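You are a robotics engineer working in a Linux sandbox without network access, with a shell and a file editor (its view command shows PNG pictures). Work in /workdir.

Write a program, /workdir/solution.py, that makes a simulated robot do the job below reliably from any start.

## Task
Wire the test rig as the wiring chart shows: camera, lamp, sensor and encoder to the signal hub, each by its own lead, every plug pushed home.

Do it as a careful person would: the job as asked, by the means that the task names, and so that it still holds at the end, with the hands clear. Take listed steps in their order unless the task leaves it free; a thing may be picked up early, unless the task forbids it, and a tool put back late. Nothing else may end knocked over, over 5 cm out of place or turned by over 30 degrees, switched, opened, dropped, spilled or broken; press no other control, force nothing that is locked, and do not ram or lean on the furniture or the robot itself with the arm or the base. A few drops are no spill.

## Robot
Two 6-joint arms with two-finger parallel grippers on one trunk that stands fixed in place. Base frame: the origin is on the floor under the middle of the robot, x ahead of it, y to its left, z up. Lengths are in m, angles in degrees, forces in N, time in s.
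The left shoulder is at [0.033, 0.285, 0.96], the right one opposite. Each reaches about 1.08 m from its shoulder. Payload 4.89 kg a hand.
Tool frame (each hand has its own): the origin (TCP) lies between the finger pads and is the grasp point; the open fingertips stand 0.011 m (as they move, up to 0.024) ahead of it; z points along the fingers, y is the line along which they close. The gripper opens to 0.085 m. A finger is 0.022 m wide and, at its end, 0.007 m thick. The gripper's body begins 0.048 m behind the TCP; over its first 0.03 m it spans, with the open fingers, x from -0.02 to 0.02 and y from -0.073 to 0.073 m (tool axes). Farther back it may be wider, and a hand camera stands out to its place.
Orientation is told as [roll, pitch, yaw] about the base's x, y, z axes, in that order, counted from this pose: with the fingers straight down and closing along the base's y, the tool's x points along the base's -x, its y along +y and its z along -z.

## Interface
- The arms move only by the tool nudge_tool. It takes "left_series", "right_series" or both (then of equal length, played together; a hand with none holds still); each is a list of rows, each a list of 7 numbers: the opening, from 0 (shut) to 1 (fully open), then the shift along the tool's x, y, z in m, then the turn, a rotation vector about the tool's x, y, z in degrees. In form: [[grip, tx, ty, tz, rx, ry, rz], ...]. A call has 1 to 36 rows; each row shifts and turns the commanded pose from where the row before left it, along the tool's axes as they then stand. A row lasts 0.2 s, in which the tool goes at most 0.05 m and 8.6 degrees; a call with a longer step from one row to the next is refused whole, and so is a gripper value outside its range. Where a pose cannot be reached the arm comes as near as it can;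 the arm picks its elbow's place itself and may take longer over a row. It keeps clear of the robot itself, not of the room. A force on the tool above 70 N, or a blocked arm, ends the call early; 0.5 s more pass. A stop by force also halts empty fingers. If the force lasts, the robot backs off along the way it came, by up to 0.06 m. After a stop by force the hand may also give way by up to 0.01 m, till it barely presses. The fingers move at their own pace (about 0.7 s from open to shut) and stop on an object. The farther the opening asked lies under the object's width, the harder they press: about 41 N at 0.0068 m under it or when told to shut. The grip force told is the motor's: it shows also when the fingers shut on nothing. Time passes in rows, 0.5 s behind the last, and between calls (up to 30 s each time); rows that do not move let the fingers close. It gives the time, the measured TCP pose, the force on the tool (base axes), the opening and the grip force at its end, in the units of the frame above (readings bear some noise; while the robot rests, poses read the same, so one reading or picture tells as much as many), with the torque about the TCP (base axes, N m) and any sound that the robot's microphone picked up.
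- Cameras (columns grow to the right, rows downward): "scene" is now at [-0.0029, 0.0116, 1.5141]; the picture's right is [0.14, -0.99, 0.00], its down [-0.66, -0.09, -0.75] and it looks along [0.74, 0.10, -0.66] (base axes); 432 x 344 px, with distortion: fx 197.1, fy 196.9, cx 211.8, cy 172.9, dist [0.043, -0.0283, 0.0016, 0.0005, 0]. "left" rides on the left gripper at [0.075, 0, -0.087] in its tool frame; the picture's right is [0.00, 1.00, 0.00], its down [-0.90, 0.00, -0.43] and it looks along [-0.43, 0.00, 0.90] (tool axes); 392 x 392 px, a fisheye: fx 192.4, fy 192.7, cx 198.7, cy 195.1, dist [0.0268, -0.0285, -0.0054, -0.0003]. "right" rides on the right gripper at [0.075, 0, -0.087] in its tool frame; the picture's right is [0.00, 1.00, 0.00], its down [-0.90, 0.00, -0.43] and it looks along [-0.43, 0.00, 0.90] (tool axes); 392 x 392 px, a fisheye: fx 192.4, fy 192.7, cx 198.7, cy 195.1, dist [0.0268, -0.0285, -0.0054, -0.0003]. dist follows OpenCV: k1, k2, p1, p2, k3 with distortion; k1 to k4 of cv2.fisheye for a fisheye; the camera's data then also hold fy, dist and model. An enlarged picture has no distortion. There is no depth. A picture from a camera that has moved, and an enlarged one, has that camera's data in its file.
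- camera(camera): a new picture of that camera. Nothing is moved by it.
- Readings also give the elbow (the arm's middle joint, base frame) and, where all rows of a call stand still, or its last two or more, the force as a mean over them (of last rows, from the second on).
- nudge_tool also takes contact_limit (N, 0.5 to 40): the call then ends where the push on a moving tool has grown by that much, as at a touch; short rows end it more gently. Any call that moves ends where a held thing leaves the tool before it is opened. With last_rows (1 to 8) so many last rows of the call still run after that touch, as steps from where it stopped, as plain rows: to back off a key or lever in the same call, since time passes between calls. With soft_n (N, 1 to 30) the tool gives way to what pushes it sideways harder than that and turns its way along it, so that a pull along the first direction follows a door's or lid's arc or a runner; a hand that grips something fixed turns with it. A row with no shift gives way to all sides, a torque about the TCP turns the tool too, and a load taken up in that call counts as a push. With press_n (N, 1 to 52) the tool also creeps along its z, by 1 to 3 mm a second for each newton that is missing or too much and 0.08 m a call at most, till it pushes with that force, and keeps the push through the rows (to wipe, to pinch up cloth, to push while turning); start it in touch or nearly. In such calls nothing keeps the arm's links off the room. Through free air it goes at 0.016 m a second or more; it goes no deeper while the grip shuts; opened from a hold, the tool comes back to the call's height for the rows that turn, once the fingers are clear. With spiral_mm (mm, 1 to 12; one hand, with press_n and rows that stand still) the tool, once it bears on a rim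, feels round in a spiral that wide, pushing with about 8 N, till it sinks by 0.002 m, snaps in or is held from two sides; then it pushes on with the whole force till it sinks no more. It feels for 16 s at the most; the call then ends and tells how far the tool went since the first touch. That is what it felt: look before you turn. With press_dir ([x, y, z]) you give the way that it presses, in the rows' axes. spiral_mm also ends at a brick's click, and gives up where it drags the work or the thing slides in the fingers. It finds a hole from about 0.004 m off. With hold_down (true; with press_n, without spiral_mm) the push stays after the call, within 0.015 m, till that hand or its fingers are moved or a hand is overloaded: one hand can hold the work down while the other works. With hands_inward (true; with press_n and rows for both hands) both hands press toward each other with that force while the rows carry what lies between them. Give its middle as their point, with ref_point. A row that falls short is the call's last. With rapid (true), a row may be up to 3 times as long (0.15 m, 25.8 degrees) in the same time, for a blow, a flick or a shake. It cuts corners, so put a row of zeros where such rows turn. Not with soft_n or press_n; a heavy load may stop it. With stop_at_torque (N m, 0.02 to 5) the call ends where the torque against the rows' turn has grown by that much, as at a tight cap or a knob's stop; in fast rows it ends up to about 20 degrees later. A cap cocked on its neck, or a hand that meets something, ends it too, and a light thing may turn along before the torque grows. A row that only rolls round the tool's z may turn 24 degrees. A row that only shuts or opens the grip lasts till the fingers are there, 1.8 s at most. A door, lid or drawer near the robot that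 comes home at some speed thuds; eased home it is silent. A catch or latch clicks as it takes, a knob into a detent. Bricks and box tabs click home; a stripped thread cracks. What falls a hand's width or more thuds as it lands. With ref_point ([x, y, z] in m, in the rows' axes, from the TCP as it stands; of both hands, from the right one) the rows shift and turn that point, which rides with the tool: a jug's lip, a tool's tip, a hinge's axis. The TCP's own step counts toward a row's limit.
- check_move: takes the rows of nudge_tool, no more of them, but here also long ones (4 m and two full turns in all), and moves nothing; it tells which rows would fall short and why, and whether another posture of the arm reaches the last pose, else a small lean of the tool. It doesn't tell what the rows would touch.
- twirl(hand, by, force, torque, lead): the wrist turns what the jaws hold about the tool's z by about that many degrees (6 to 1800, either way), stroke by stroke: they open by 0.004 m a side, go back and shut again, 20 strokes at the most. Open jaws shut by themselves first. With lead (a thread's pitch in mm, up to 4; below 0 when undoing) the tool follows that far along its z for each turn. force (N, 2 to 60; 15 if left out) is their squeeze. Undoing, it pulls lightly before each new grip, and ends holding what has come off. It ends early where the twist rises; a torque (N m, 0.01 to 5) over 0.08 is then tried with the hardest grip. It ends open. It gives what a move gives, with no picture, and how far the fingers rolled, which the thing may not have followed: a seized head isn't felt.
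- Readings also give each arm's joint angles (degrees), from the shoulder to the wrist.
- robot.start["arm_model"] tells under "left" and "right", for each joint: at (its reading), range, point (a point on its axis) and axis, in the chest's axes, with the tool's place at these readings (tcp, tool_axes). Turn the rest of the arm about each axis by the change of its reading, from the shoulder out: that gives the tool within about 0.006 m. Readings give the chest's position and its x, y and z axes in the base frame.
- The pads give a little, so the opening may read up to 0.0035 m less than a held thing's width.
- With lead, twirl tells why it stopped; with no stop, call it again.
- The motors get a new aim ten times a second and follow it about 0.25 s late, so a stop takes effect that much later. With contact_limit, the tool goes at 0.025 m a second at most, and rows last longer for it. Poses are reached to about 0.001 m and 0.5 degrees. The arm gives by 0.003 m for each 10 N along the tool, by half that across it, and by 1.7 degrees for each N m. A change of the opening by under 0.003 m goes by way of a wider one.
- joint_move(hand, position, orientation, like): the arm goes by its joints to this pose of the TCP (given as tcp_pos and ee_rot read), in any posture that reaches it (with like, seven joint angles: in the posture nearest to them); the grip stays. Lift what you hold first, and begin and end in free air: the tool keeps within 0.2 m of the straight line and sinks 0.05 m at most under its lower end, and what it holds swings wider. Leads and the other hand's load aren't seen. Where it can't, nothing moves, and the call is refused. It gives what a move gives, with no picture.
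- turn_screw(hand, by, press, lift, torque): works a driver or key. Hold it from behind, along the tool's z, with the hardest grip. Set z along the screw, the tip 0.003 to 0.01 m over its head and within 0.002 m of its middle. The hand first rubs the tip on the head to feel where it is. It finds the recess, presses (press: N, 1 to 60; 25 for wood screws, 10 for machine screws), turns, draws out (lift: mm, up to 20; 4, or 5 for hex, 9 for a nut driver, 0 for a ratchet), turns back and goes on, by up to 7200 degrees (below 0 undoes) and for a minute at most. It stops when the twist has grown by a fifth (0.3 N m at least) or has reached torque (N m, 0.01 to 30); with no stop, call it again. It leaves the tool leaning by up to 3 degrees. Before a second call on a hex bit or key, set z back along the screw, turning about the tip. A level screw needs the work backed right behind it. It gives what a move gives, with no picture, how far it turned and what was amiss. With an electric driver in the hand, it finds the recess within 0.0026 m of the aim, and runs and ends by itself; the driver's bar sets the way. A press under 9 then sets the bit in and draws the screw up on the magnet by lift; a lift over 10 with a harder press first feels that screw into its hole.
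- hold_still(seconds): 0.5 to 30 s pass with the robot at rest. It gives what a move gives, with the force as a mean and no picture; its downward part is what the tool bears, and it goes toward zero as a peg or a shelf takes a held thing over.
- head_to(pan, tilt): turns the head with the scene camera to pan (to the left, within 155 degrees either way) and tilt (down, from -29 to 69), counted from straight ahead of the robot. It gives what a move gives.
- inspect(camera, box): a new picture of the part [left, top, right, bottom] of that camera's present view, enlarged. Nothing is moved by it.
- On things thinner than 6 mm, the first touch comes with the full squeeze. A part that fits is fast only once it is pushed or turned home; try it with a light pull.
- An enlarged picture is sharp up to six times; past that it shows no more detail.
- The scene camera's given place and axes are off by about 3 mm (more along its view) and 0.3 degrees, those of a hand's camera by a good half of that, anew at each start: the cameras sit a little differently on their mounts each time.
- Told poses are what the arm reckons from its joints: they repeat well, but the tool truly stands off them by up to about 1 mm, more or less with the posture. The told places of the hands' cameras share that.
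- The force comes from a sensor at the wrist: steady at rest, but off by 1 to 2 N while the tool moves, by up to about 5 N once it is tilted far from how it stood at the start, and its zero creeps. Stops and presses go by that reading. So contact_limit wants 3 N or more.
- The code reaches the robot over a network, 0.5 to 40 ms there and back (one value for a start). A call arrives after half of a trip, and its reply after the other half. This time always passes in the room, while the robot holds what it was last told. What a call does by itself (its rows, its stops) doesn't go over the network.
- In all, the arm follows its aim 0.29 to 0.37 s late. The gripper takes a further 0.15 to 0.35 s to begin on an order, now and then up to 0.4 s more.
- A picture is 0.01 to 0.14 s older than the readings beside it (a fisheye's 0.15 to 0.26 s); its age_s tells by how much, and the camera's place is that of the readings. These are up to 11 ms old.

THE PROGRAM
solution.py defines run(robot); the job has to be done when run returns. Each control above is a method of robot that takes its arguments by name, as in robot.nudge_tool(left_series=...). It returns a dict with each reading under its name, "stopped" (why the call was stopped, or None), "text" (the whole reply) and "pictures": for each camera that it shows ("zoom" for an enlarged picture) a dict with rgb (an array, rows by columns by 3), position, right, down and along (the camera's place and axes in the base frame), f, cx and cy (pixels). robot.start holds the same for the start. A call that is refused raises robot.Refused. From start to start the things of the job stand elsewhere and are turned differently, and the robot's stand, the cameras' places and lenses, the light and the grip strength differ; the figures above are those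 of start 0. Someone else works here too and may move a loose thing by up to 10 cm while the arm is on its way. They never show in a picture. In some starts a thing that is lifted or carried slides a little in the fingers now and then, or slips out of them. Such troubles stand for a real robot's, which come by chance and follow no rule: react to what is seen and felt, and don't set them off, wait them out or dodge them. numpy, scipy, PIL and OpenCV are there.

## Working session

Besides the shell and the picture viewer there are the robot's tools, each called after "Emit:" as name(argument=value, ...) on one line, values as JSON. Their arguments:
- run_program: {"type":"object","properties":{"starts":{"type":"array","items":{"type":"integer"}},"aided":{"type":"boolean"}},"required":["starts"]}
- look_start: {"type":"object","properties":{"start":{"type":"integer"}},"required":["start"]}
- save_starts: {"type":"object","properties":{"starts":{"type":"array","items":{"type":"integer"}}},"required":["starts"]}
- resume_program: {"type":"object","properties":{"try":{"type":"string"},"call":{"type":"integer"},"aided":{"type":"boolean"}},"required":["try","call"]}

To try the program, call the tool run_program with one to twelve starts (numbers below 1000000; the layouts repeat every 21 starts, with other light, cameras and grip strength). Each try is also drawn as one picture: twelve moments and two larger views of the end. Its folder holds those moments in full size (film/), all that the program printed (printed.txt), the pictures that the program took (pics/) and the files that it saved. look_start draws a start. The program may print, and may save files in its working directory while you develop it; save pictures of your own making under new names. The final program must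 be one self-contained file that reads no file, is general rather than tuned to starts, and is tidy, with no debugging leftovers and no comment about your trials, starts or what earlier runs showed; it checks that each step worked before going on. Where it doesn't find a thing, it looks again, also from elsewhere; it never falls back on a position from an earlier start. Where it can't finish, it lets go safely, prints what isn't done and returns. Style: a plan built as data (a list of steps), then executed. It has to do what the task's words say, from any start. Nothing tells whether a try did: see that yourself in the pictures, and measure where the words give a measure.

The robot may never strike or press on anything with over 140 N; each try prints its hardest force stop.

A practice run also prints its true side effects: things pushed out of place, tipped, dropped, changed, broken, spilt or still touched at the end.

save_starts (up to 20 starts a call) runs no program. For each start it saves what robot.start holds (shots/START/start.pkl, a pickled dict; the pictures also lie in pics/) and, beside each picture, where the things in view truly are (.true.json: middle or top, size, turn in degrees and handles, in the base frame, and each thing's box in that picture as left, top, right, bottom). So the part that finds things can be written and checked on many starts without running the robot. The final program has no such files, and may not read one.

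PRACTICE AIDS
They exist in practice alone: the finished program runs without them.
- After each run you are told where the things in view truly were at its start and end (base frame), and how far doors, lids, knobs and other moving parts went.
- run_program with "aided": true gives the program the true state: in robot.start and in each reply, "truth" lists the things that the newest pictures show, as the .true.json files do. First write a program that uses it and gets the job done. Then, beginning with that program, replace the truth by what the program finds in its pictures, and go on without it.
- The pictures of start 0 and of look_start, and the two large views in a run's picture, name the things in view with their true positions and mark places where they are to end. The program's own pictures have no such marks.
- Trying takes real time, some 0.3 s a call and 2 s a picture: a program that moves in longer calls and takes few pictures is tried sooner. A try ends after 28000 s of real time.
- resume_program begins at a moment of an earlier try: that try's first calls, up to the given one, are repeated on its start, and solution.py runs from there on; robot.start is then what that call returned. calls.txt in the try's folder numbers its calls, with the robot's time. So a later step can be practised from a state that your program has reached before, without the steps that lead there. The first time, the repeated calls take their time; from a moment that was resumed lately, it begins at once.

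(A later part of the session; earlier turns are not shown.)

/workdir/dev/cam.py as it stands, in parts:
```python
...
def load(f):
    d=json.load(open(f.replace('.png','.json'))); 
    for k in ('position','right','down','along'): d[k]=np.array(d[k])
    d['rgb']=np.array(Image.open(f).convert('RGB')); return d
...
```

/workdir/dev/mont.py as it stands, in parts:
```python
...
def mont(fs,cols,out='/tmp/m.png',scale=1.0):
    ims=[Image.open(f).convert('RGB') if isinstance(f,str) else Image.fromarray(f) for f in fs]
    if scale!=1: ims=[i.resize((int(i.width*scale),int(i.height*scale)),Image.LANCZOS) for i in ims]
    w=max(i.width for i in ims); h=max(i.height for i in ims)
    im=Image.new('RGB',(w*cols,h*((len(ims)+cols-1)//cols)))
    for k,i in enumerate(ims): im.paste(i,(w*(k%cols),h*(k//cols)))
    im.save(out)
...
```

```bash
cd /workdir; cat src/c_rig.py src/d_plug.py
```

```text
# ---------------------------------------------------------------- the rig and its chart

Link = namedtuple("Link", "colour device port")


def rings_in(views, middle):
    """Socket rings in head camera pictures, on an upright plane through a point."""
    pixel = 0.001
    across, down = np.array([0.0, -pixel, 0.0]), -pixel * UP
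    corner = middle - 500 * across - 250 * down
    image = mosaic(views, [view.grey() for view in views], grid(corner, across, down, 1000, 500))
    score = np.max([ring_match(image, pixel * scale, 0.0135) for scale in (0.75, 0.87, 1.0, 1.15, 1.3)], 0)
    rings = np.array([corner + u * across + v * down for _, u, v in peaks(score, 0.68, 12)[:30]])
    row = []
    for first in range(len(rings)):
        for second in range(first):
            along = unit(rings[first] - rings[second])
            near = np.linalg.norm(np.cross(rings - rings[first], along), axis=1) < 0.003
            if abs(along[2]) < 0.3 and near.sum() > len(row):
                row = list(rings[near])
    return np.array(sorted(row, key=lambda ring: -ring[1]))


class Rig:
    """The row of sockets. Its frame lies on the bench under the middle of the row, x into the faces."""

    def __init__(self, view, rings):
        sight = view.onto(rings, rings.mean(0), UP) - view.pose.at
        gaps = np.linalg.norm(np.diff(sight, axis=0), axis=1)
        first = int(np.argmin([gaps[k:k + 3].sum() for k in range(len(gaps) - 2)]))
        places = view.pose.at + sight * 3 * PORT_PITCH / gaps[first:first + 3].sum()
        slope = np.polyfit(places[:, 1], places[:, 0], 1)[0]
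        self.frame = Pose(places.mean(0) - SOCKET_HEIGHT * UP, turned(yaw=-np.degrees(np.arctan(slope))))
        self.offsets = self.frame.local(places)[:, 1]
        self.ports = list(range(first, first + 4))
        self.devices = [k for k in range(len(places)) if k not in self.ports]

    def socket(self, number):
        return Pose(self.frame.world([0.0, self.offsets[number], SOCKET_HEIGHT]), self.frame.axes)

    def seat(self, number):
        """The pose of a plug that is home in a socket."""
        socket = self.socket(number)
        return socket.shifted(-PLUG_HALF[0] * socket.ahead)

    def labels(self, views):
        """The lettering over each socket, as ink pictures."""
        pixel = 0.0005
        inks = []
        for number in range(len(self.offsets)):
            socket = self.socket(number)
            half = 0.015 if number in self.ports else 0.033
            points = grid(socket.world([0.0, half, 0.0315]), -pixel * socket.axes[:, 1], -pixel * UP,
                          int(2 * half / pixel), 39)
            view = max(views, key=lambda view: view.margin(socket.at))
            inks.append(view.sample(view.grey(), points, cv2.INTER_CUBIC))
        return inks


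def ink_mask(ink):
    low, high = np.percentile(ink, [30, 99])
    return ink > low + 0.45 * (high - low)


def lettering(ink):
    """Lettering cut to its bounds and brought to one size, for comparing."""
    rows, columns = np.nonzero(ink_mask(ink))
    cut = ink[rows.min():rows.max() + 1, columns.min():columns.max() + 1]
    shape = cv2.GaussianBlur(cv2.resize(cut, (64, 20), interpolation=cv2.INTER_LINEAR), (0, 0), 1.0).ravel()
    return unit(shape - shape.mean())


def last_letter(ink):
    columns = np.flatnonzero(ink_mask(ink).any(0))
    breaks = np.flatnonzero(np.diff(columns) > 2)
    first = columns[breaks[-1] + 1] if len(breaks) else columns[0]
    return ink[:, max(first - 2, 0):columns[-1] + 3]


def pair_up(printed, labels):
    """For each piece of lettering the label that reads the same, or None if one is in doubt."""
    likeness = np.array([[lettering(a) @ lettering(b) for b in labels] for a in printed])
    rows, columns = linear_sum_assignment(-likeness)
    return columns if likeness[rows, columns].min() > 0.45 else None


def read_chart(view, middle, rig, labels):
    """The chart's rows from the top, or None. A row reads: device, coloured lead, hub port."""
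    pixel = 0.0005
    across, down = -pixel * rig.frame.axes[:, 1], -pixel * UP
    points = grid(middle - 600 * across - 450 * down, across, down, 1200, 900)
    grey = view.sample(view.grey(), points, cv2.INTER_CUBIC)
    colours = view.sample(view.colours()[0], points, cv2.INTER_NEAREST)
    bright = (grey > 0.6 * np.percentile(grey, 98)).astype(np.uint8)
    bright = cv2.morphologyEx(bright, cv2.MORPH_OPEN, np.ones((7, 7), np.uint8))
    outlines = cv2.findContours(bright, cv2.RETR_EXTERNAL, cv2.CHAIN_APPROX_SIMPLE)[0]
    rows = []
    for colour, label in LABELS.items():
        _, _, boxes, middles = cv2.connectedComponentsWithStats((colours == label).astype(np.uint8))
        for (left, _, width, height, _), (column, row) in zip(boxes[1:], middles[1:]):
            boards = [o for o in outlines if cv2.pointPolygonTest(o, (float(column), float(row)), False) > 0]
            if width > max(120, 5 * height) and boards:
                edge, _, span, _ = cv2.boundingRect(boards[0])
                ink = -grey[int(row - 0.115 * width):int(row + 0.07 * width)]
                rows.append((row, colour, ink[:, edge + 10:left - 6], ink[:, left + width + 6:edge + span - 10]))
    rows.sort(key=lambda row: row[0])
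    if len({row[1] for row in rows}) != len(rig.devices) or len(rows) != len(rig.devices):
        return None
    devices = pair_up([row[2] for row in rows], [labels[k] for k in rig.devices])
    ports = pair_up([last_letter(row[3]) for row in rows], [labels[k] for k in rig.ports])
    if devices is None or ports is None:
        return None
    return [Link(row[1], rig.devices[d], rig.ports[p]) for row, d, p in zip(rows, devices, ports)]


# ---------------------------------------------------------------- plugs and leads

def plug_distance(points):
    """Signed distance from points in a plug's frame to its body and sleeve."""
    beyond = np.abs(points) - (PLUG_HALF - PLUG_EDGE_RADIUS)
    body = np.linalg.norm(np.maximum(beyond, 0), axis=-1) + np.minimum(beyond.max(-1), 0) - PLUG_EDGE_RADIUS
    x = points[..., 0]
    side = np.hypot(points[..., 1], points[..., 2]) - np.interp(x, [SLEEVE_END, -PLUG_HALF[0]], SLEEVE_RADII)
    return np.minimum(body, np.maximum(side, np.maximum(SLEEVE_END - x, x)))


def sight_distance(view, rays, plug):
    """How far each line of sight passes outside a plug (below 0: through it)."""
    origin, rays = plug.local(view.pose.at), rays @ plug.axes
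    depths = -(rays @ origin)[:, None] + np.arange(-0.029, 0.0205, 0.001)
    return plug_distance(origin + depths[..., None] * rays[:, None]).min(1)


def outline(view, mask, chroma):
    """Points on the rim of a mask, each moved to where the colour falls off most steeply."""
    rims = cv2.findContours(mask, cv2.RETR_LIST, cv2.CHAIN_APPROX_NONE)[0]
    rims = [rim[:, 0] for rim in rims if len(rim) > 12]
    if not rims:
        return np.zeros((0, 2))
    points = np.concatenate(rims)
    smooth = cv2.GaussianBlur(mask.astype(np.float32), (0, 0), 1.5)
    outward = -np.stack(np.gradient(smooth)[::-1], -1)[points[:, 1], points[:, 0]]
    outward = unit(outward + 1e-9)
    steps = np.arange(-4, 4.1, 0.5)
    probes = (points[:, None] + steps[:, None] * outward[:, None]).astype(np.float32)
    fall = np.maximum(-np.diff(cv2.remap(chroma, probes[..., 0], probes[..., 1], cv2.INTER_LINEAR)), 0)
    fall = np.maximum(fall - 0.5 * fall.max(1, keepdims=True), 0) + 1e-9
    points = points + outward * (fall @ (steps[1:] - 0.25) / fall.sum(1))[:, None]
    return points[np.minimum(points, view.size - 1 - points).min(1) > 3]


Fit = namedtuple("Fit", "pose filled covered matched")


def fit_plug(view, colour, guesses, slack):
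    """Fits a plug's shape to its outline in a picture, beginning from each of the guesses.

    slack tells how far the plug may differ from a guess: three shifts in m and three turns
    in degrees, in its own frame. The result tells which share of the shape shows the colour,
    which share shows another lead, and how many m of outline agree with it.
    """
    labels, chroma = view.colours()
    rim = view.rays(outline(view, (labels == LABELS[colour]).astype(np.uint8), chroma))
    pixel = np.linalg.norm(guesses[0].at - view.pose.at) / view.focal[0]
    noise = max(0.5 * pixel, 0.00012)
    slack = np.array(slack, float)

    def varied(guess, change):
        change = change * slack
        return guess.then(Pose(change[:3], turned(*change[3:])))

    def misfit(change, guess, rays, width):
        off = sight_distance(view, rays, varied(guess, change))
        return np.concatenate([off / np.hypot(1, off / width) / noise * np.sqrt(25 / len(rays)), change])

    fits = []
    for guess in guesses:
        change = np.zeros(6)
        for width in (0.003, 0.001, 0.0):
            width += 1.5 * noise
            rays = rim[np.abs(sight_distance(view, rim, varied(guess, change))) < 3 * width]
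            if len(rays) >= 20:
                change = least_squares(misfit, change, args=(guess, rays[::len(rays) // 110 + 1], width),
                                       diff_step=None, x_scale=1.0, max_nfev=12, ftol=1e-3).x
        pose = varied(guess, change)
        top = grid(np.array([-0.012, -0.005, 0.0075]), np.array([0.001, 0, 0]), np.array([0, 0.001, 0]), 25, 11)
        shown = view.sample(labels, pose.world(top), cv2.INTER_NEAREST)
        filled = (shown == LABELS[colour]).mean()
        matched = pixel * (np.abs(sight_distance(view, rim, pose)) < 2.5 * noise).sum()
        fits.append(Fit(pose, filled, (shown > 0).mean() - filled, matched))
    return max(fits, key=lambda fit: fit.matched * (fit.filled + fit.covered))


def plug_stencil(yaw, shear, pixel, half):
    """Weights that match a lying plug in a map; shear is how far the map shifts a point per m of height."""
    axes = turned(yaw=yaw)

    def shape(xs, radii, height):
        corners = np.array([[x, side * r, level_ * r * height] for x, r in zip(xs, radii)
                            for side in (-1, 1) for level_ in (-1, 1)]) @ axes.T
        flat = (corners[:, :2] + corners[:, 2:] * shear) / pixel + half
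        mask = np.zeros((2 * half + 1,) * 2, np.uint8)
        cv2.fillConvexPoly(mask, cv2.convexHull(np.round(flat * 16).astype(np.int32)), 1, shift=4)
        return mask > 0

    body = shape((-0.0143, 0.0143), (0.0068, 0.0068), 0.9)
    sleeve = shape((SLEEVE_END, -0.015), SLEEVE_RADII, 0.4) & ~body
    cable = shape((-0.045, SLEEVE_END), (0.005, 0.003), 1.0)
    around = shape((-0.021, 0.027), (0.0105, 0.0105), 1.0) & ~(body | sleeve | cable)
    return ((body + 2.0 * sleeve) / (body.sum() + 2.0 * sleeve.sum()) - 0.8 * around / around.sum()).astype(np.float32)


class Bench:
    """A map of the leads on the bench, in the rig's frame: columns along x, rows along y."""

    PIXEL = 0.001
    CORNER = np.array([-0.32, -0.47, PLUG_HALF[2]])

    def __init__(self, views, frame):
        self.views = views
        self.frame = frame
        self.labels = [view.colours()[0] for view in views]
        self.raster = grid(self.CORNER, np.array([self.PIXEL, 0, 0]), np.array([0, self.PIXEL, 0]), 360, 940)
        self.map = self.seen_at(self.raster)

    def seen_at(self, points):
        """The lead colours that show at a raster of points."""
        return mosaic(self.views, self.labels, self.frame.world(points), cv2.INTER_NEAREST)

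    def plugs(self, colour):
        """The poses of plugs of a colour, as if they lay on the bench; the clearest first."""
        own = (self.map == LABELS[colour]).astype(np.float32)
        evidence = np.pad(own + 0.5 * ((self.map > 0) - own), 60)
        eye = self.frame.local(self.views[0].pose.at)
        found = []
        for _, column, row in peaks(cv2.GaussianBlur(own, (0, 0), 5), 0.5, 9)[:8]:
            column, row = int(round(column)), int(round(row))
            spot = self.raster[row, column]
            shear = (spot - eye)[:2] / (eye - spot)[2]
            window = evidence[row + 8:row + 113, column + 8:column + 113]
            options = []
            for yaw in range(-180, 180, 8):
                score = cv2.matchTemplate(window, plug_stencil(yaw, shear, self.PIXEL, 38), cv2.TM_CCORR)
                _, value, _, (u, v) = cv2.minMaxLoc(score)
                options.append((value, yaw, u - 14, v - 14))
            value, yaw, u, v = max(options)
            found.append((value, Pose(spot + self.PIXEL * np.array([u, v, 0]), turned(yaw=yaw))))
        plugs = []
        for value, plug in sorted(found, key=lambda item: -item[0]):
            if value > 0.55 and all(np.linalg.norm(plug.at - other.at) > 0.014 for other in plugs):
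                plugs.append(plug)
        return plugs
```

```bash
cd /workdir; cat dev/lib0.py dev/viz.py dev/t_plug.py dev/cam.py dev/mont.py; cat solution.py | tail -80
```

```text
import numpy as np, cv2, pickle, time, os
from scipy.spatial.transform import Rotation as Rot
R0 = np.diag([-1.0, 1.0, -1.0])
def rpy(r,p,y): return Rot.from_euler('xyz',[r,p,y],degrees=True).as_matrix() @ R0
class Bot:
    def __init__(s, robot):
        s.r=robot; s.last=dict(robot.start); s.grip={'left':1.0,'right':1.0}; s.cmd={h:s.pose(h) for h in s.grip}
    def upd(s, rep):
        s.last.update(rep); return rep
    def pose(s,h):
        return np.array(s.last[h+'_tcp_pos']), rpy(*s.last[h+'_ee_rot'])
    def rows(s,h,wps,grip=None,v=0.045,w=8.0):
        p,R=s.cmd[h]; out=[]
        g=s.grip[h] if grip is None else grip
        s.grip[h]=g
        for q,Q in wps:
            q=np.array(q,float)
            rv=Rot.from_matrix(R.T@Q).as_rotvec()
            n=max(1,int(np.ceil(max(np.linalg.norm(q-p)/v,np.degrees(np.linalg.norm(rv))/w))))
            for i in range(n):
                out.append([g,*map(float,R.T@(q-p)/n),*map(float,np.degrees(rv)/n)])
                R=R@Rot.from_rotvec(rv/n).as_matrix()
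            p=q
        s.cmd[h]=(p,R)
        return out
    def go(s,h,wps,grip=None,v=0.045,w=8.0,**kw):
        rows=s.rows(h,wps,grip,v,w)
        for i in range(0,len(rows),36):
            rep=s.upd(s.r.nudge_tool(**{h+'_series':rows[i:i+36]},**kw))
        if rep['stopped']: s.cmd[h]=s.pose(h)
        return rep
    def show(s,h,tag=''):
        l=s.last
        print(tag,'t',l['clock'],l[h+'_tcp_pos'],l[h+'_ee_rot'],'F',l[h+'_contact_force'],'T',l[h+'_torque'],'gap',l[h+'_finger_gap'],l[h+'_gripper_force'],'stop',l['stopped'],l[h+'_joint angles'])

    def hand(s,h,g):
        s.grip[h]=g; return s.upd(s.r.nudge_tool(**{h+'_series':[[g,0,0,0,0,0,0]]}))
    def zoom(s,X,half,cam='scene'):
        p=s.r.start['pictures']['scene']
        c=(np.array(X)-p['position'])@np.stack([p['right'],p['down'],p['along']],1)
        u=c[0]/c[2]*p['f']+p['cx']; v=c[1]/c[2]*p['f']+p['cy']
        return s.r.inspect(camera='scene',box=[int(u-half),int(v-half*0.79),int(u+half),int(v+half*0.79)])
    def pick(s,h,c,yaw,th=15):
        d=np.array([np.cos(np.radians(yaw)),np.sin(np.radians(yaw)),0]); c=np.array([c[0],c[1],0.7475])+0.001*d
        R=rpy(0,-th,yaw)
        low=0.024*np.cos(np.radians(th))+0.011*abs(np.sin(np.radians(th)))
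        tcp=c-0.002*d; tcp[2]=0.740+low+0.0005
        tcp-=d*(tcp[2]-c[2])*np.tan(np.radians(th))
        s.go(h,[(tcp+[0,0,0.08],R),(tcp+[0,0,0.01],R)],grip=0.38)
        s.go(h,[(tcp,R)],contact_limit=5); s.show(h,'down')
        s.hand(h,0); s.show(h,'shut')
        p,Rm=s.pose(h)
        return tcp,R,Rm.T@(c+0.025*d-p)
def draw(v,poses,k=2):
    im=cv2.resize(v.rgb,None,fx=k,fy=k,interpolation=cv2.INTER_CUBIC)
    u,w=np.meshgrid(np.arange(im.shape[1]),np.arange(im.shape[0]))
    for p in poses:
        c=v.project(p.at); R=int(0.032*v.focal[0]/np.linalg.norm(p.at-v.pose.at))*k
        sel=(abs(u-k*c[0])<R)&(abs(w-k*c[1])<R)
        if not sel.any(): continue
        px=(np.stack([u[sel],w[sel]],1)+0.5)/k-0.5; r=v.rays(px)
        d=np.concatenate([sight_distance(v,r[i:i+5000],p) for i in range(0,len(r),5000)])
        m=np.zeros(u.shape,np.uint8); m[sel]=d<0
        cv2.drawContours(im,cv2.findContours(m,cv2.RETR_LIST,cv2.CHAIN_APPROX_NONE)[0],-1,(255,0,255),1)
    return im
import sys,glob,time,json; sys.path.insert(0,'/workdir/dev')
from cam import load; from mont import mont
exec(''.join(open(f).read() for f in sorted(glob.glob('/workdir/src/[a-d]_*.py'))))
np.set_printoptions(precision=1,suppress=True,linewidth=160)
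ims=[]
PAL=np.array([[90,90,90],[255,0,0],[255,255,0],[0,200,0],[60,90,255]],np.uint8)
for D in sorted(glob.glob('runs/007_*/pics/')):
    s=int(D[14:-6])
    tr=[t for t in json.load(open(f'shots/{s}/pics/000_scene.true.json'))['things'] if 'plug' in t['name']]
    vs=[View(load(D+n+'_zoom.png')) for n in ('004','005')]
    rig=Rig(vs[0],rings_in(vs,np.array([0.85,0,0.77])))
    t=time.time()
    b=Bench(vs,rig.frame); im=PAL[b.map].copy(); errs=[]; cnt=[]
    hv=View(load(D+'008_zoom.png')); herr=[]
    for c in HUES:
        ps=[p for p in b.plugs(c) if p.at[0]<0]; cnt.append(len(ps))
        for p in ps:
            q=((p.at-b.CORNER)*1000)[:2]; cv2.arrowedLine(im,tuple(q.astype(int)),tuple((q+30*p.ahead[:2]).astype(int)),(255,255,255),1)
            w=rig.frame.then(p)
            T=min([x for x in tr if c in x['name']],key=lambda x:np.linalg.norm(w.at-x['centre']))
            tc=np.array(T['centre'])+0.001*level(T['yaw']-90)+[0,0,0.0005]
            errs.append([*(1000*(w.at-tc)[:2]),wrap(heading(w.ahead)-T['yaw']+90)])
    t1=time.time()-t
    errs=np.array(errs); m=np.median(errs,0)
    print(s,cnt,'median',m,'maxdev',np.abs(errs-m).max(0),round(t1,2))
    ims.append(np.ascontiguousarray(im.transpose(1,0,2)[::-1,::-1]))
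mont(ims[:6],2,scale=0.8)
import numpy as np, cv2, json
from PIL import Image
def load(f):
    d=json.load(open(f.replace('.png','.json'))); 
    for k in ('position','right','down','along'): d[k]=np.array(d[k])
    d['rgb']=np.array(Image.open(f).convert('RGB')); return d
def axes(p): return np.stack([p['right'],p['down'],p['along']],1)
def rays(p,uv):
    uv=np.atleast_2d(np.asarray(uv,float))
    x=(uv[:,0]-p['cx'])/p['f']; y=(uv[:,1]-p['cy'])/p.get('fy',p['f'])
    m=p.get('model')
    if m=='fisheye':
        k=p['dist']; rd=np.hypot(x,y); th=rd.copy()
        for _ in range(12): th=rd/(1+k[0]*th**2+k[1]*th**4+k[2]*th**6+k[3]*th**8)
        s=np.sin(th)/np.maximum(rd,1e-9); d=np.stack([x*s,y*s,np.cos(th)],1)
    else:
        if m=='radial':
            q=cv2.undistortPoints(np.stack([x,y],1)[:,None],np.eye(3),np.array(p['dist']))[:,0]; x,y=q.T
        d=np.stack([x,y,np.ones_like(x)],1); d/=np.linalg.norm(d,axis=1)[:,None]
    return d@axes(p).T
def proj(p,X):
    c=(np.atleast_2d(X)-p['position'])@axes(p); m=p.get('model')
    if m=='fisheye':
        k=p['dist']; r=np.hypot(c[:,0],c[:,1]); th=np.arctan2(r,c[:,2]); s=th*(1+k[0]*th**2+k[1]*th**4+k[2]*th**6+k[3]*th**8)/np.maximum(r,1e-9)
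        x,y=c[:,0]*s,c[:,1]*s
    else:
        x,y=c[:,0]/c[:,2],c[:,1]/c[:,2]
        if m=='radial':
            k1,k2,p1,p2,k3=p['dist']; r2=x*x+y*y; s=1+k1*r2+k2*r2**2+k3*r2**3
            x,y=x*s+2*p1*x*y+p2*(r2+2*x*x), y*s+p1*(r2+2*y*y)+2*p2*x*y
    return np.stack([x*p['f']+p['cx'],y*p.get('fy',p['f'])+p['cy']],1)
def tri(obs):
    A=np.zeros((3,3)); b=np.zeros(3)
    for p,uv in obs:
        d=rays(p,uv)[0]; M=np.eye(3)-np.outer(d,d); A+=M; b+=M@p['position']
    X=np.linalg.solve(A,b)
    return X,[np.round(proj(p,X)[0]-uv,1) for p,uv in obs]
def onplane(p,uv,P,n):
    d=rays(p,uv); n=np.array(n,float); t=((np.array(P)-p['position'])@n)/(d@n); return p['position']+d*t[:,None]
def rect(p,O,U,V,w,h):
    """image of the plane O+u*U+v*V, (U,V per pixel)"""
    u,v=np.meshgrid(np.arange(w),np.arange(h))
    X=np.array(O)+u.reshape(-1,1)*np.array(U)+v.reshape(-1,1)*np.array(V)
    m=proj(p,X).reshape(h,w,2).astype(np.float32)
    return cv2.remap(p['rgb'],m[...,0],m[...,1],cv2.INTER_CUBIC)
import sys
from PIL import Image
def mont(fs,cols,out='/tmp/m.png',scale=1.0):
    ims=[Image.open(f).convert('RGB') if isinstance(f,str) else Image.fromarray(f) for f in fs]
    if scale!=1: ims=[i.resize((int(i.width*scale),int(i.height*scale)),Image.LANCZOS) for i in ims]
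    w=max(i.width for i in ims); h=max(i.height for i in ims)
    im=Image.new('RGB',(w*cols,h*((len(ims)+cols-1)//cols)))
    for k,i in enumerate(ims): im.paste(i,(w*(k%cols),h*(k//cols)))
    im.save(out)
if __name__=='__main__':
    mont(sys.argv[3:],int(sys.argv[1]),scale=float(sys.argv[2]))
            q=np.array(q,float)
            rv=Rot.from_matrix(R.T@Q).as_rotvec()
            n=max(1,int(np.ceil(max(np.linalg.norm(q-p)/v,np.degrees(np.linalg.norm(rv))/w))))
            for i in range(n):
                out.append([g,*map(float,R.T@(q-p)/n),*map(float,np.degrees(rv)/n)])
                R=R@Rot.from_rotvec(rv/n).as_matrix()
            p=q
        s.cmd[h]=(p,R)
        return out
    def go(s,h,wps,grip=None,v=0.045,w=8.0,**kw):
        rows=s.rows(h,wps,grip,v,w)
        for i in range(0,len(rows),36):
            rep=s.upd(s.r.nudge_tool(**{h+'_series':rows[i:i+36]},**kw))
        if rep['stopped']: s.cmd[h]=s.pose(h)
        return rep
    def show(s,h,tag=''):
        l=s.last
        print(tag,'t',l['clock'],l[h+'_tcp_pos'],l[h+'_ee_rot'],'F',l[h+'_contact_force'],'T',l[h+'_torque'],'gap',l[h+'_finger_gap'],l[h+'_gripper_force'],'stop',l['stopped'],l[h+'_joint angles'])

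    def hand(s,h,g):
        s.grip[h]=g; return s.upd(s.r.nudge_tool(**{h+'_series':[[g,0,0,0,0,0,0]]}))
    def zoom(s,X,half,cam='scene'):
        p=s.r.start['pictures']['scene']
        c=(np.array(X)-p['position'])@np.stack([p['right'],p['down'],p['along']],1)
        u=c[0]/c[2]*p['f']+p['cx']; v=c[1]/c[2]*p['f']+p['cy']
        return s.r.inspect(camera='scene',box=[int(u-half),int(v-half*0.79),int(u+half),int(v+half*0.79)])
    def pick(s,h,c,yaw,th=15):
        d=np.array([np.cos(np.radians(yaw)),np.sin(np.radians(yaw)),0]); c=np.array([c[0],c[1],0.7475])+0.001*d
        R=rpy(0,-th,yaw)
        low=0.024*np.cos(np.radians(th))+0.011*abs(np.sin(np.radians(th)))
        tcp=c-0.002*d; tcp[2]=0.740+low+0.0005
        tcp-=d*(tcp[2]-c[2])*np.tan(np.radians(th))
        s.go(h,[(tcp+[0,0,0.08],R),(tcp+[0,0,0.01],R)],grip=0.38)
        s.go(h,[(tcp,R)],contact_limit=5); s.show(h,'down')
        s.hand(h,0); s.show(h,'shut')
        p,Rm=s.pose(h)
        return tcp,R,Rm.T@(c+0.025*d-p)
def heard(rep): return [l for l in rep['text'].split('\n') if not l.startswith(('left','right','chest','head','clock'))]
def run(robot):
    b=Bot(robot)
    h='left'; th=20
    log=open('log.txt','w')
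    def show(tag,rep=None):
        l=b.last
        print(tag,l['clock'],l[h+'_tcp_pos'],l[h+'_ee_rot'],'F',l[h+'_contact_force'],l['stopped'],heard(rep) if rep else '',file=log,flush=True)
    b.show=lambda *a:None
    b.go('right',[([0.55,-0.40,1.05],rpy(0,0,0))])
    tcp,R,tip=b.pick(h,[0.750,0.095],-92,th)
    box=[150,190,250,290]
    robot.inspect(camera=h,box=box); show('grip')
    b.go(h,[(tcp+[0,0,0.04],R)],v=0.02)
    robot.inspect(camera=h,box=box); show('up')
    S=np.array([0.824,0.039,0.770]); R=rpy(0,-th,0)
    q=S-R@tip
    print('q',q,file=log)
    b.go(h,[(q+[-0.04,0,0.02],R),(q+[-0.035,0,0.0],R)],v=0.02)
    robot.inspect(camera=h,box=box); show('standoff')
    for dy,dz in ((0,0),(2,0),(3,0),(4,0),(-3,0),(0,2),(0,-2),(0,3),(0,-3)):
        o=np.array([0,dy,dz])*1e-3
        b.go(h,[(q+o+[-0.004,0,0],R)],v=0.005); show('before %s %s'%(dy,dz))
        rep=b.go(h,[(q+o+[0.016,0,0],R)],v=0.0012,contact_limit=20); show('   in',rep)
        p,Q=b.cmd[h]
        rep=b.go(h,[(np.array([q[0]-0.008,p[1],p[2]]),R)],v=0.004); show('   out',rep)
    robot.inspect(camera=h,box=box)
    o=np.array([0,3,3])*1e-3
    b.go(h,[(q+o+[-0.002,0,0],R)],v=0.005); show('before spiral')
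    rep=b.upd(robot.nudge_tool(left_series=[[0,0,0,0,0,0,0]]*3,press_n=18,press_dir=[float(x) for x in R.T@[1,0,0]],spiral_mm=6)); show('spiral',rep)
    b.cmd[h]=b.pose(h)
    rep=b.upd(robot.hold_still(seconds=0.5)); show('still',rep)
    robot.inspect(camera=h,box=box)
    b.hand(h,0.35); show('open')
    p,Q=b.cmd[h]
    b.go(h,[(p+[-0.01,0,0.06],Q)]); robot.inspect(camera=h,box=[140,110,260,230]); show('above')
    b.go(h,[([0.55,0.12,1.0],rpy(0,0,0))])
    b.go('right',[([0.55,-0.2,1.05],rpy(0,0,0))])
    b.go('right',[([0.55,-0.15,1.10],rpy(0,-65,90))])
    robot.inspect(camera='right',box=[110,110,290,290]); show('side')
    b.go(h,[([0.55,0.12,1.0],rpy(0,0,90))])
    robot.inspect(camera='right',box=[110,110,290,290]); show('front')
    print(b.last['left_finger_gap'],file=log)
```

```bash
cd /workdir; cat runs/008_start0/log.txt | head -50; ls runs/008_start0/pics; python3 dev/mont.py 2 1.0 runs/007_start3/pics/002_scene.png runs/007_start3/pics/003_zoom.png runs/007_start3/pics/004_zoom.png runs/007_start3/pics/005_zoom.png runs/007_start3/pics/007_left.png runs/007_start3/pics/008_zoom.png; cat runs/007_start3/calls.txt; python3 -c "
import pickle,json
s=pickle.load(open('shots/0/start.pkl','rb'))
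print(list(s)); print(json.dumps(s['arm_model']))"
```

```text
grip 7.8 [0.7504, 0.1028, 0.767] [0.0, -20.0, -92.0] F [-0.6, -0.2, 0.6] None 
up 9.0 [0.7501, 0.103, 0.8063] [0.0, -20.0, -92.0] F [-0.5, -0.2, -0.7] None 
q [0.79019079 0.03912754 0.7895    ]
standoff 12.5 [0.7551, 0.0392, 0.7894] [0.1, -19.9, -0.2] F [-2.2, 0.3, 0.3] None 
before 0 0 14.6 [0.7864, 0.0385, 0.7895] [0.1, -19.9, -0.2] F [-2.1, 0.1, -0.7] None 
   in 18.6 [0.8009, 0.0394, 0.7892] [0.1, -19.5, 0.2] F [-19.4, 5.5, 2.6] None ['heard: snap']
   out 20.7 [0.7826, 0.0386, 0.7902] [-0.2, -20.2, 0.0] F [-1.6, 0.6, -0.7] None ['heard: pop']
before 2 0 21.5 [0.7865, 0.0412, 0.7902] [-0.2, -20.1, 0.0] F [-2.1, 0.1, -1.0] None 
   in 25.5 [0.8008, 0.0397, 0.7896] [-0.1, -19.4, 0.0] F [-19.7, 0.0, 1.3] None ['heard: snap']
   out 27.6 [0.7826, 0.0407, 0.7901] [-0.2, -20.2, 0.0] F [-1.7, 0.2, -0.9] None ['heard: pop']
before 3 0 28.4 [0.7866, 0.0415, 0.7901] [-0.2, -20.1, 0.1] F [-2.0, 0.6, -0.9] None 
   in 32.5 [0.8011, 0.0399, 0.7895] [-0.3, -19.4, -0.1] F [-18.5, -2.8, 1.1] None ['heard: snap']
   out 34.5 [0.7829, 0.0418, 0.7903] [-0.2, -20.2, 0.0] F [-1.6, 0.6, -0.7] None ['heard: pop']
before 4 0 35.3 [0.7867, 0.0434, 0.7904] [-0.2, -20.1, 0.1] F [-2.3, 0.6, -1.0] None 
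   in 39.4 [0.801, 0.04, 0.7894] [-0.4, -19.4, -0.3] F [-17.5, -4.7, 0.6] None ['heard: snap']
   out 41.4 [0.7833, 0.0429, 0.7908] [-0.2, -20.2, 0.0] F [-1.4, 0.3, -0.9] None ['heard: pop']
before -3 0 42.5 [0.7863, 0.0358, 0.7908] [-0.2, -20.2, 0.0] F [-2.2, 0.6, -1.4] None 
   in 45.4 [0.7916, 0.0353, 0.7904] [0.1, -19.6, 0.0] F [-4.2, 0.4, -1.0] stopped in row 12 (left hand): the force on the tool changed by as much as was asked; the commanded pose now lies on the row's line, as far along as the tool got ["stopped in row 12 (left hand): the force on the tool changed by as much as was asked; the commanded pose now lies on the row's line, as far along as the tool got"]
   out 46.6 [0.783, 0.0362, 0.7906] [-0.3, -20.2, 0.1] F [-1.5, 0.2, -0.5] None []
before 0 2 47.6 [0.7867, 0.0397, 0.7917] [-0.4, -20.2, 0.1] F [-1.9, 0.3, -1.1] None 
   in 51.7 [0.8008, 0.0397, 0.7895] [-0.1, -19.7, 0.1] F [-20.4, 2.2, -0.6] None ['heard: snap']
   out 53.7 [0.7831, 0.0397, 0.7919] [-0.3, -20.6, 0.1] F [-1.6, 0.7, -1.4] None ['heard: pop']
before 0 -2 54.8 [0.7873, 0.0403, 0.7877] [-0.3, -20.6, 0.1] F [-2.1, 0.3, -0.5] None 
   in 59.0 [0.8007, 0.0398, 0.7891] [0.0, -20.3, 0.1] F [-5.3, 1.3, 1.5] stopped in row 17 (left hand): the force on the tool changed by as much as was asked; the commanded pose now lies on the row's line, as far along as the tool got ['heard: snap', "stopped in row 17 (left hand): the force on the tool changed by as much as was asked; the commanded pose now lies on the row's line, as far along as the tool got"]
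   out 60.6 [0.7829, 0.0399, 0.7881] [-0.1, -20.2, 0.1] F [-1.5, 0.5, -1.0] None ['heard: pop']
before 0 3 61.7 [0.7863, 0.0394, 0.7912] [-0.1, -20.2, 0.1] F [-2.6, -0.2, -1.5] None 
   in 65.7 [0.8009, 0.0395, 0.7897] [0.1, -19.4, 0.1] F [-17.7, 2.3, -2.2] None ['heard: snap']
   out 67.8 [0.7828, 0.0393, 0.7917] [-0.1, -20.3, 0.1] F [-1.2, 0.3, -0.8] None ['heard: pop']
before 0 -3 68.8 [0.7869, 0.0386, 0.7862] [-0.1, -20.2, 0.1] F [-1.9, 0.6, -0.6] None 
   in 71.7 [0.7916, 0.039, 0.7852] [-0.2, -19.8, 0.2] F [-4.2, 0.6, -1.7] stopped in row 12 (left hand): the force on the tool changed by as much as was asked; the commanded pose now lies on the row's line, as far along as the tool got ["stopped in row 12 (left hand): the force on the tool changed by as much as was asked; the commanded pose now lies on the row's line, as far along as the tool got"]
   out 72.9 [0.7834, 0.0389, 0.7856] [-0.2, -20.3, -0.3] F [-1.7, 1.0, -1.0] None []
before spiral 74.0 [0.7889, 0.0422, 0.7925] [-0.2, -20.3, -0.3] F [-1.9, 0.2, -1.1] None 
spiral 78.7 [0.8015, 0.0401, 0.7907] [-1.5, -17.5, 0.3] F [-4.1, -0.2, 0.3] stopped in row 3 (left hand): it sank and bears again, or is held from two sides; the commanded pose is now the measured one ['the left tool went since the first touch: [0.0096, -0.0021, -0.0023]', 'heard: snap', 'stopped in row 3 (left hand): it sank and bears again, or is held from two sides; the commanded pose is now the measured one']
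still 79.8 [0.8015, 0.0401, 0.7907] [-1.5, -17.5, 0.3] F [-2.8, 0.1, -0.6] None []
open 81.2 [0.8015, 0.0402, 0.7907] [-1.5, -17.5, 0.3] F [-1.7, 0.5, -0.2] None 
above 82.3 [0.7915, 0.0402, 0.8498] [-1.5, -17.5, 0.3] F [-1.4, 0.9, -1.0] None 
side 89.6 [0.5508, 0.1196, 1.0006] [0.2, 0.2, -0.1] F [-1.1, 0.4, 0.1] None 
front 92.7 [0.5508, 0.1197, 1.0002] [0.2, -0.1, 90.0] F [-0.4, 0.4, 0.2] None 
0.0297
000_left.json
000_left.png
000_right.json
000_right.png
000_scene.json
000_scene.png
006_zoom.json
006_zoom.png
008_zoom.json
008_zoom.png
011_zoom.json
011_zoom.png
048_zoom.json
048_zoom.png
053_zoom.json
053_zoom.png
056_zoom.json
056_zoom.png
062_zoom.json
062_zoom.png
064_zoom.json
064_zoom.png
1 1.9 s nudge_tool
2 1.9 s camera
3 2.0 s inspect
4 2.0 s inspect
5 2.0 s inspect
6 4.8 s nudge_tool
7 4.8 s camera
8 4.8 s inspect
['stopped', 'text', 'clock', 'left_tcp_pos', 'left_ee_rot', 'left_contact_force', 'left_torque', 'left_finger_gap', 'left_gripper_force', 'left_joint angles', 'left_elbow', 'right_tcp_pos', 'right_ee_rot', 'right_contact_force', 'right_torque', 'right_finger_gap', 'right_gripper_force', 'right_joint angles', 'right_elbow', 'chest position', 'chest axes', 'head pan, tilt', 'pictures', 'arm_model']
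{"left": {"at": [11.2, 1.92, 0.0, 95.21, 97.06, 89.94, 11.19], "range": [[-170.0, 170.0], [-95.0, 112.0], [0.0, 0.0], [2.0, 164.0], [-66.0, 273.0], [-170.0, 170.0], [-175.0, 175.0]], "point": [[0.06, 0.42, 0.0], [0.0332, 0.2846, 0.0], [0.0332, 0.2846, 0.0], [0.0726, 0.4104, 0.4248], [0.4542, 0.3348, 0.3761], [0.4295, 0.2102, 0.3761], [0.5275, 0.1907, 0.276]], "axis": [[0.0, 0.0, -1.0], [0.1943, 0.9809, 0.0], [0.0, 0.0, 0.0], [0.1943, 0.9809, 0.0], [-0.1943, -0.9809, 0.0], [0.9809, -0.1943, -0.0012], [0.0014, 0.0008, 1.0]], "slides": [false, false, false, false, false, false, false], "tcp": [0.5273, 0.1906, 0.1339], "tool_axes": [[-1.0, 0.0002, 0.0014], [0.0002, 1.0, -0.0008], [-0.0014, -0.0008, -1.0]]}, "right": {"at": [12.84, 5.21, 0.0, 100.57, 105.86, 90.03, 12.85], "range": [[-170.0, 170.0], [-95.0, 112.0], [0.0, 0.0], [2.0, 164.0], [-66.0, 273.0], [-170.0, 170.0], [-175.0, 175.0]], "point": [[0.06, -0.42, 0.0], [0.0293, -0.2854, 0.0], [0.0293, -0.2854, 0.0], [0.0961, -0.4046, 0.4232], [0.4639, -0.3208, 0.3166], [0.4356, -0.197, 0.3166], [0.5333, -0.1748, 0.2168]], "axis": [[0.0, 0.0, 1.0], [-0.2222, 0.975, 0.0], [0.0, 0.0, 0.0], [-0.2222, 0.975, 0.0], [0.2222, -0.975, 0.0], [-0.975, -0.2222, -0.0014], [0.0015, -0.0001, -1.0]], "slides": [false, false, false, false, false, false, false], "tcp": [0.5335, -0.1748, 0.0747], "tool_axes": [[-1.0, 0.0002, -0.0015], [0.0002, 1.0, -0.0001], [0.0015, -0.0001, -1.0]]}}
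```

View /tmp/m.png

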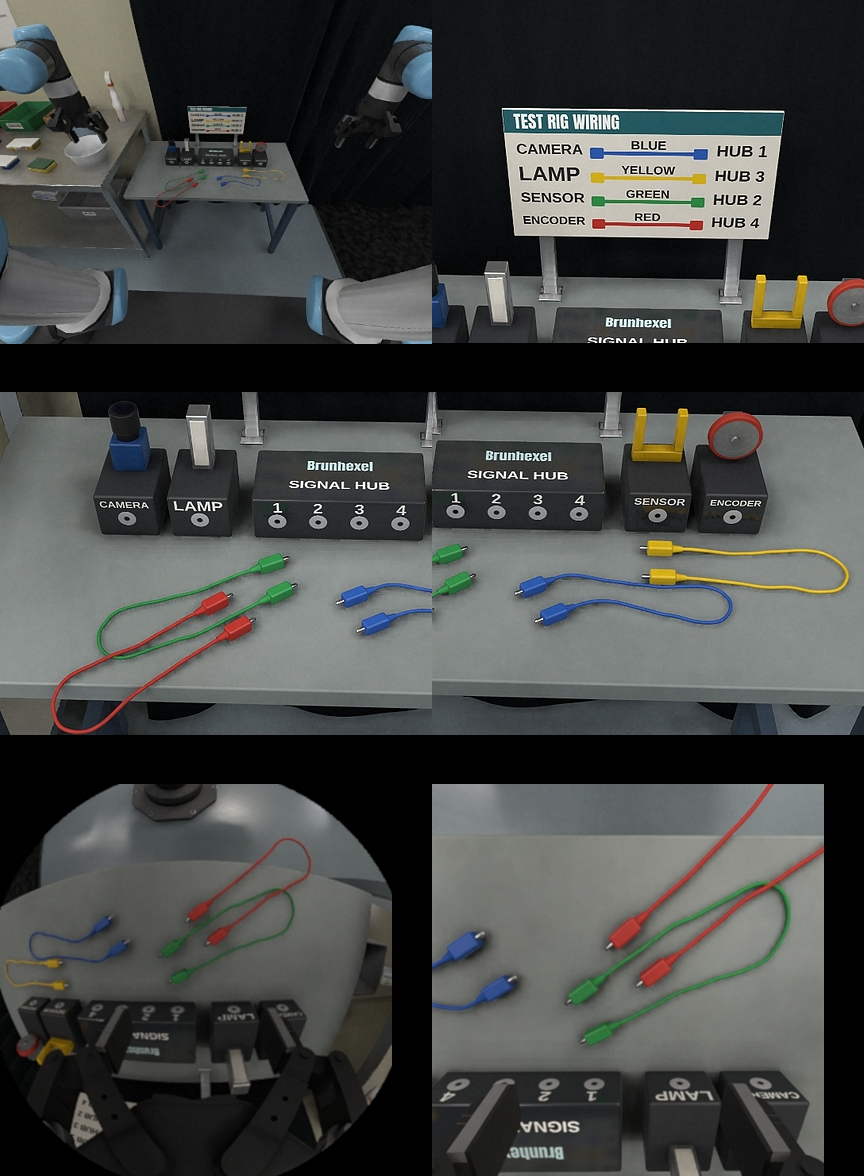

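```bash
cd /workdir; P=runs/008_start0/pics; python3 dev/mont.py 4 0.8 $P/006_zoom.png $P/008_zoom.png $P/011_zoom.png $P/048_zoom.png $P/053_zoom.png $P/056_zoom.png $P/062_zoom.png $P/064_zoom.png; cp /tmp/m.png /tmp/m1.png; python3 dev/t_plug.py; cat $P/011_zoom.json
```

```text
1 [2, 2, 2, 4] median [-1.8 -3.7 -1.9] maxdev [146.  236.3 170. ] 0.86
10 [2, 2, 2, 2] median [ 8.6 -1.  -0.6] maxdev [1.  1.1 3.5] 0.75
12 [2, 2, 2, 2] median [ 4.1  2.9 -1. ] maxdev [1.1 0.8 5. ] 0.64
13 [2, 2, 2, 3] median [1.9 0.2 1.2] maxdev [204.8 296.4  63. ] 0.84
14 [2, 2, 2, 2] median [ 1.2 -5.5 -1.2] maxdev [1.1 1.2 2. ] 0.73
17 [2, 2, 2, 7] median [ 0.6  5.2 -0.2] maxdev [138.1 382.1 177. ] 1.09
19 [2, 2, 2, 4] median [3.3 0.3 2.1] maxdev [120.9  37.7 155. ] 0.93
2 [2, 2, 2, 4] median [ 4.1 -4.8 -2.6] maxdev [135.  372.7 114. ] 0.87
3 [2, 2, 2, 3] median [-4.2 -4.2  3.4] maxdev [126.1 212.9 119. ] 0.8
6 [2, 2, 2, 2] median [-0.  -2.8  0.9] maxdev [0.7 1.2 5. ] 0.8
8 [2, 2, 2, 2] median [-4.1  4.8  0.2] maxdev [0.9 1.2 2. ] 0.86
9 [2, 2, 2, 2] median [-0.2 -1.5  1. ] maxdev [2.4 1.1 5. ] 0.85
{"position": [0.655, 0.0395, 0.8459], "right": [0.0036, 1.0, 0.0013], "down": [0.7026, -0.0034, 0.7116], "along": [0.7116, -0.0016, -0.7026], "f": 679.4, "cx": 190.6, "cy": 18.9, "age_s": 0.207}
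```

View /tmp/m1.png

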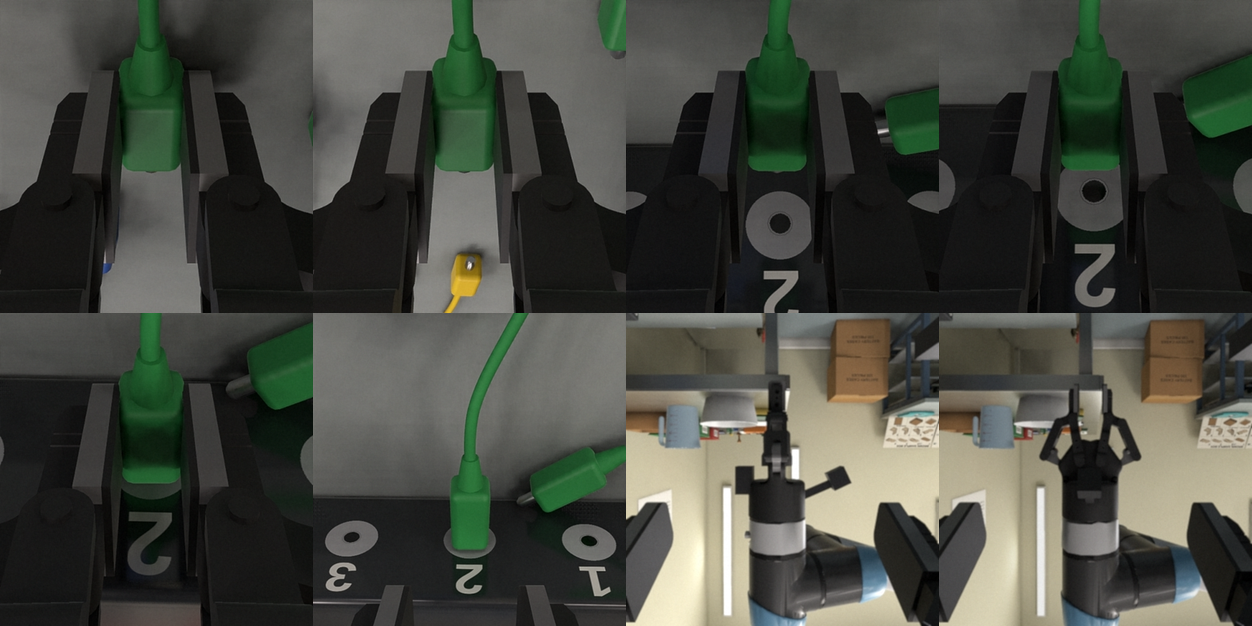

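View /tmp/m.png

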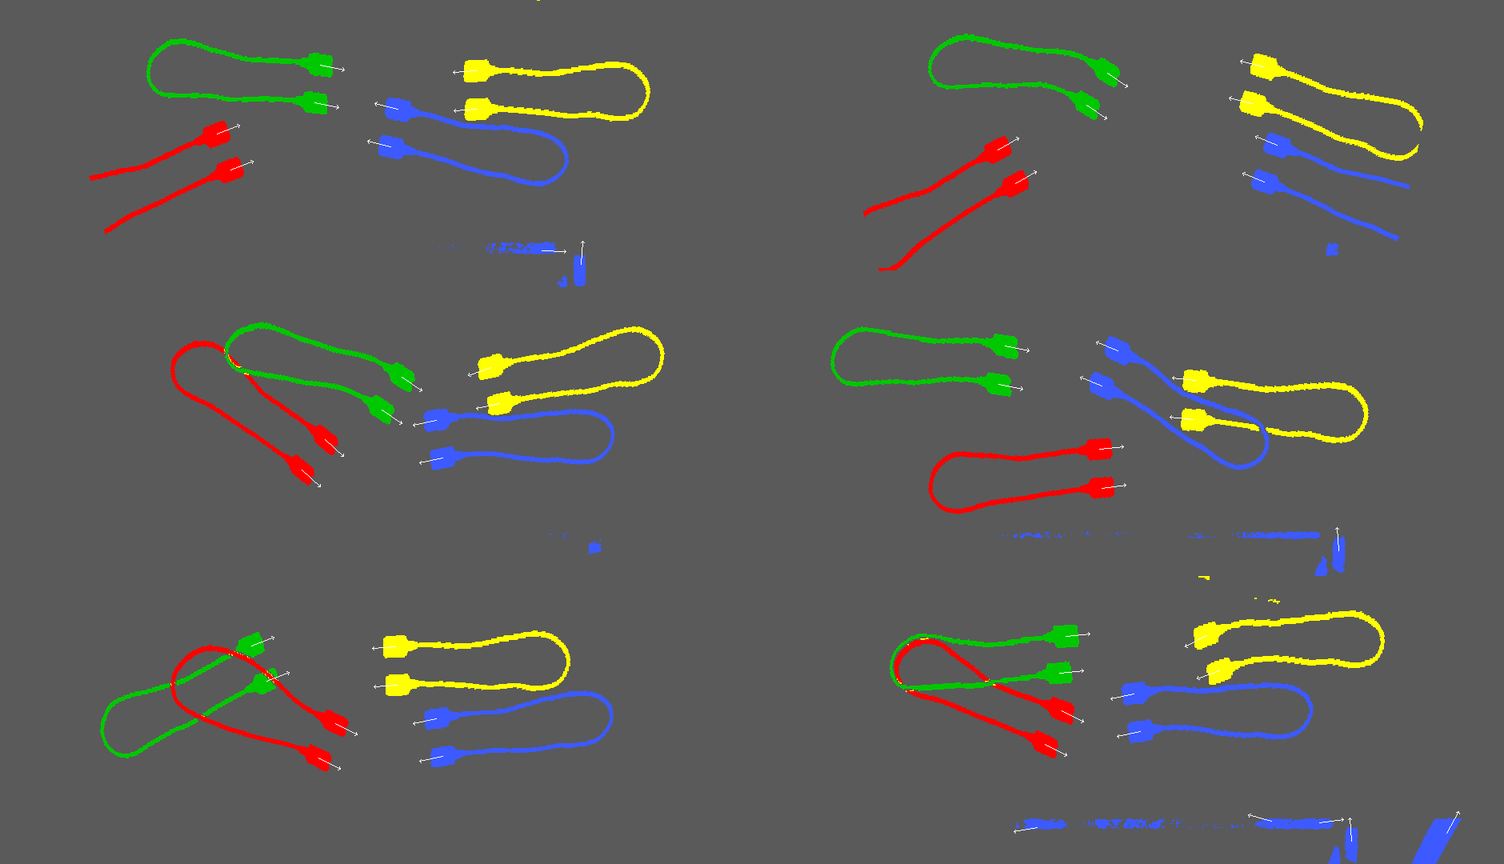

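```bash
cd /workdir; python3 - <<'E'
import json,glob,numpy as np
for s in range(20):
    T={}
    for f in glob.glob(f'shots/{s}/pics/*.true.json'):
        for t in json.load(open(f))['things']: T[t['name']]=t
    if s==0:
        for n,t in T.items(): print(n,{k:v for k,v in t.items() if k not in('name','box')})
E
cat dev/t_rig.py
```

```text
blue lead {'centre': [0.682, -0.098, 0.743], 'corners': [[0.686, -0.185, 0.742], [0.723, -0.001, 0.747], [0.676, 0.007, 0.747], [0.647, -0.173, 0.742]], 'top_z': 0.747}
blue plug {'centre': [0.68, 0.031, 0.747], 'size': [0.015, 0.015, 0.052], 'yaw': 170.0, 'tilt': 90, 'foot_top_z': [0.74, 0.755]}
yellow lead {'centre': [0.745, -0.258, 0.743], 'corners': [[0.756, -0.337, 0.742], [0.785, -0.161, 0.747], [0.738, -0.153, 0.747], [0.707, -0.331, 0.742]], 'top_z': 0.747}
yellow plug {'centre': [0.742, -0.129, 0.747], 'size': [0.015, 0.015, 0.052], 'yaw': 171.0, 'tilt': 90, 'foot_top_z': [0.74, 0.755]}
green lead {'centre': [0.778, 0.22, 0.743], 'corners': [[0.751, 0.118, 0.747], [0.799, 0.117, 0.747], [0.801, 0.298, 0.742], [0.753, 0.3, 0.742]], 'top_z': 0.747}
green plug {'centre': [0.798, 0.093, 0.747], 'size': [0.015, 0.015, 0.052], 'yaw': -2.0, 'tilt': 90, 'foot_top_z': [0.74, 0.755]}
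red lead {'centre': [0.665, 0.292, 0.743], 'corners': [[0.647, 0.188, 0.747], [0.695, 0.191, 0.747], [0.684, 0.369, 0.742], [0.634, 0.369, 0.742]], 'top_z': 0.747}
red plug {'centre': [0.696, 0.167, 0.747], 'size': [0.015, 0.015, 0.052], 'yaw': 3.0, 'tilt': 90, 'foot_top_z': [0.74, 0.755]}
import sys,glob,time; sys.path.insert(0,'/workdir/dev')
from cam import load; from mont import mont
exec(''.join(open(f).read() for f in sorted(glob.glob('/workdir/src/[a-c]_*.py'))))
np.set_printoptions(precision=4,suppress=True,linewidth=160)
ims=[]
for D in sorted(glob.glob('runs/007_*/pics/')):
    t=time.time()
    vs=[View(load(D+n+'_zoom.png')) for n in ('004','005')]
    r=rings_in(vs,np.array([0.85,0,0.77]))
    if len(r)!=8: print(D,len(r)); continue
    rig=Rig(vs[0],r)
    labs=rig.labels(vs)
    _p=pair_up
    def pair_up(a,b):
        L=np.array([[lettering(x) @ lettering(y) for y in b] for x in a]); S=np.sort(L,1); print('   best',S[:,-1].round(2),'second',S[:,-2].round(2),end='')
        if len(ims)<32: ims.extend([np.repeat(cv2.normalize(x,None,0,255,cv2.NORM_MINMAX).astype(np.uint8)[...,None],3,2) for x in list(a)+list(b)])
        return _p(a,b)
    ch=read_chart(View(load(D+'003_zoom.png')),rig.frame.world([0.17,0,0.21]),rig,labs)
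    pair_up=_p
    print('\n',D[9:-6],rig.frame.at,round(heading(rig.frame.ahead),2),rig.offsets,ch and [(l.colour[0],l.device,l.port) for l in ch],round(time.time()-t,2))
mont(ims,8)
```

```bash
cd /workdir; python3 - <<'E'
import sys,glob; sys.path.insert(0,'dev')
from mont import mont
from PIL import Image
import numpy as np
ims=[np.array(Image.open(f).convert('RGB').crop((0,40,300,260))) for f in sorted(glob.glob('runs/007_*/pics/002_scene.png'))]
mont(ims,4,scale=1.15)
E
```

```text
(no output)
```

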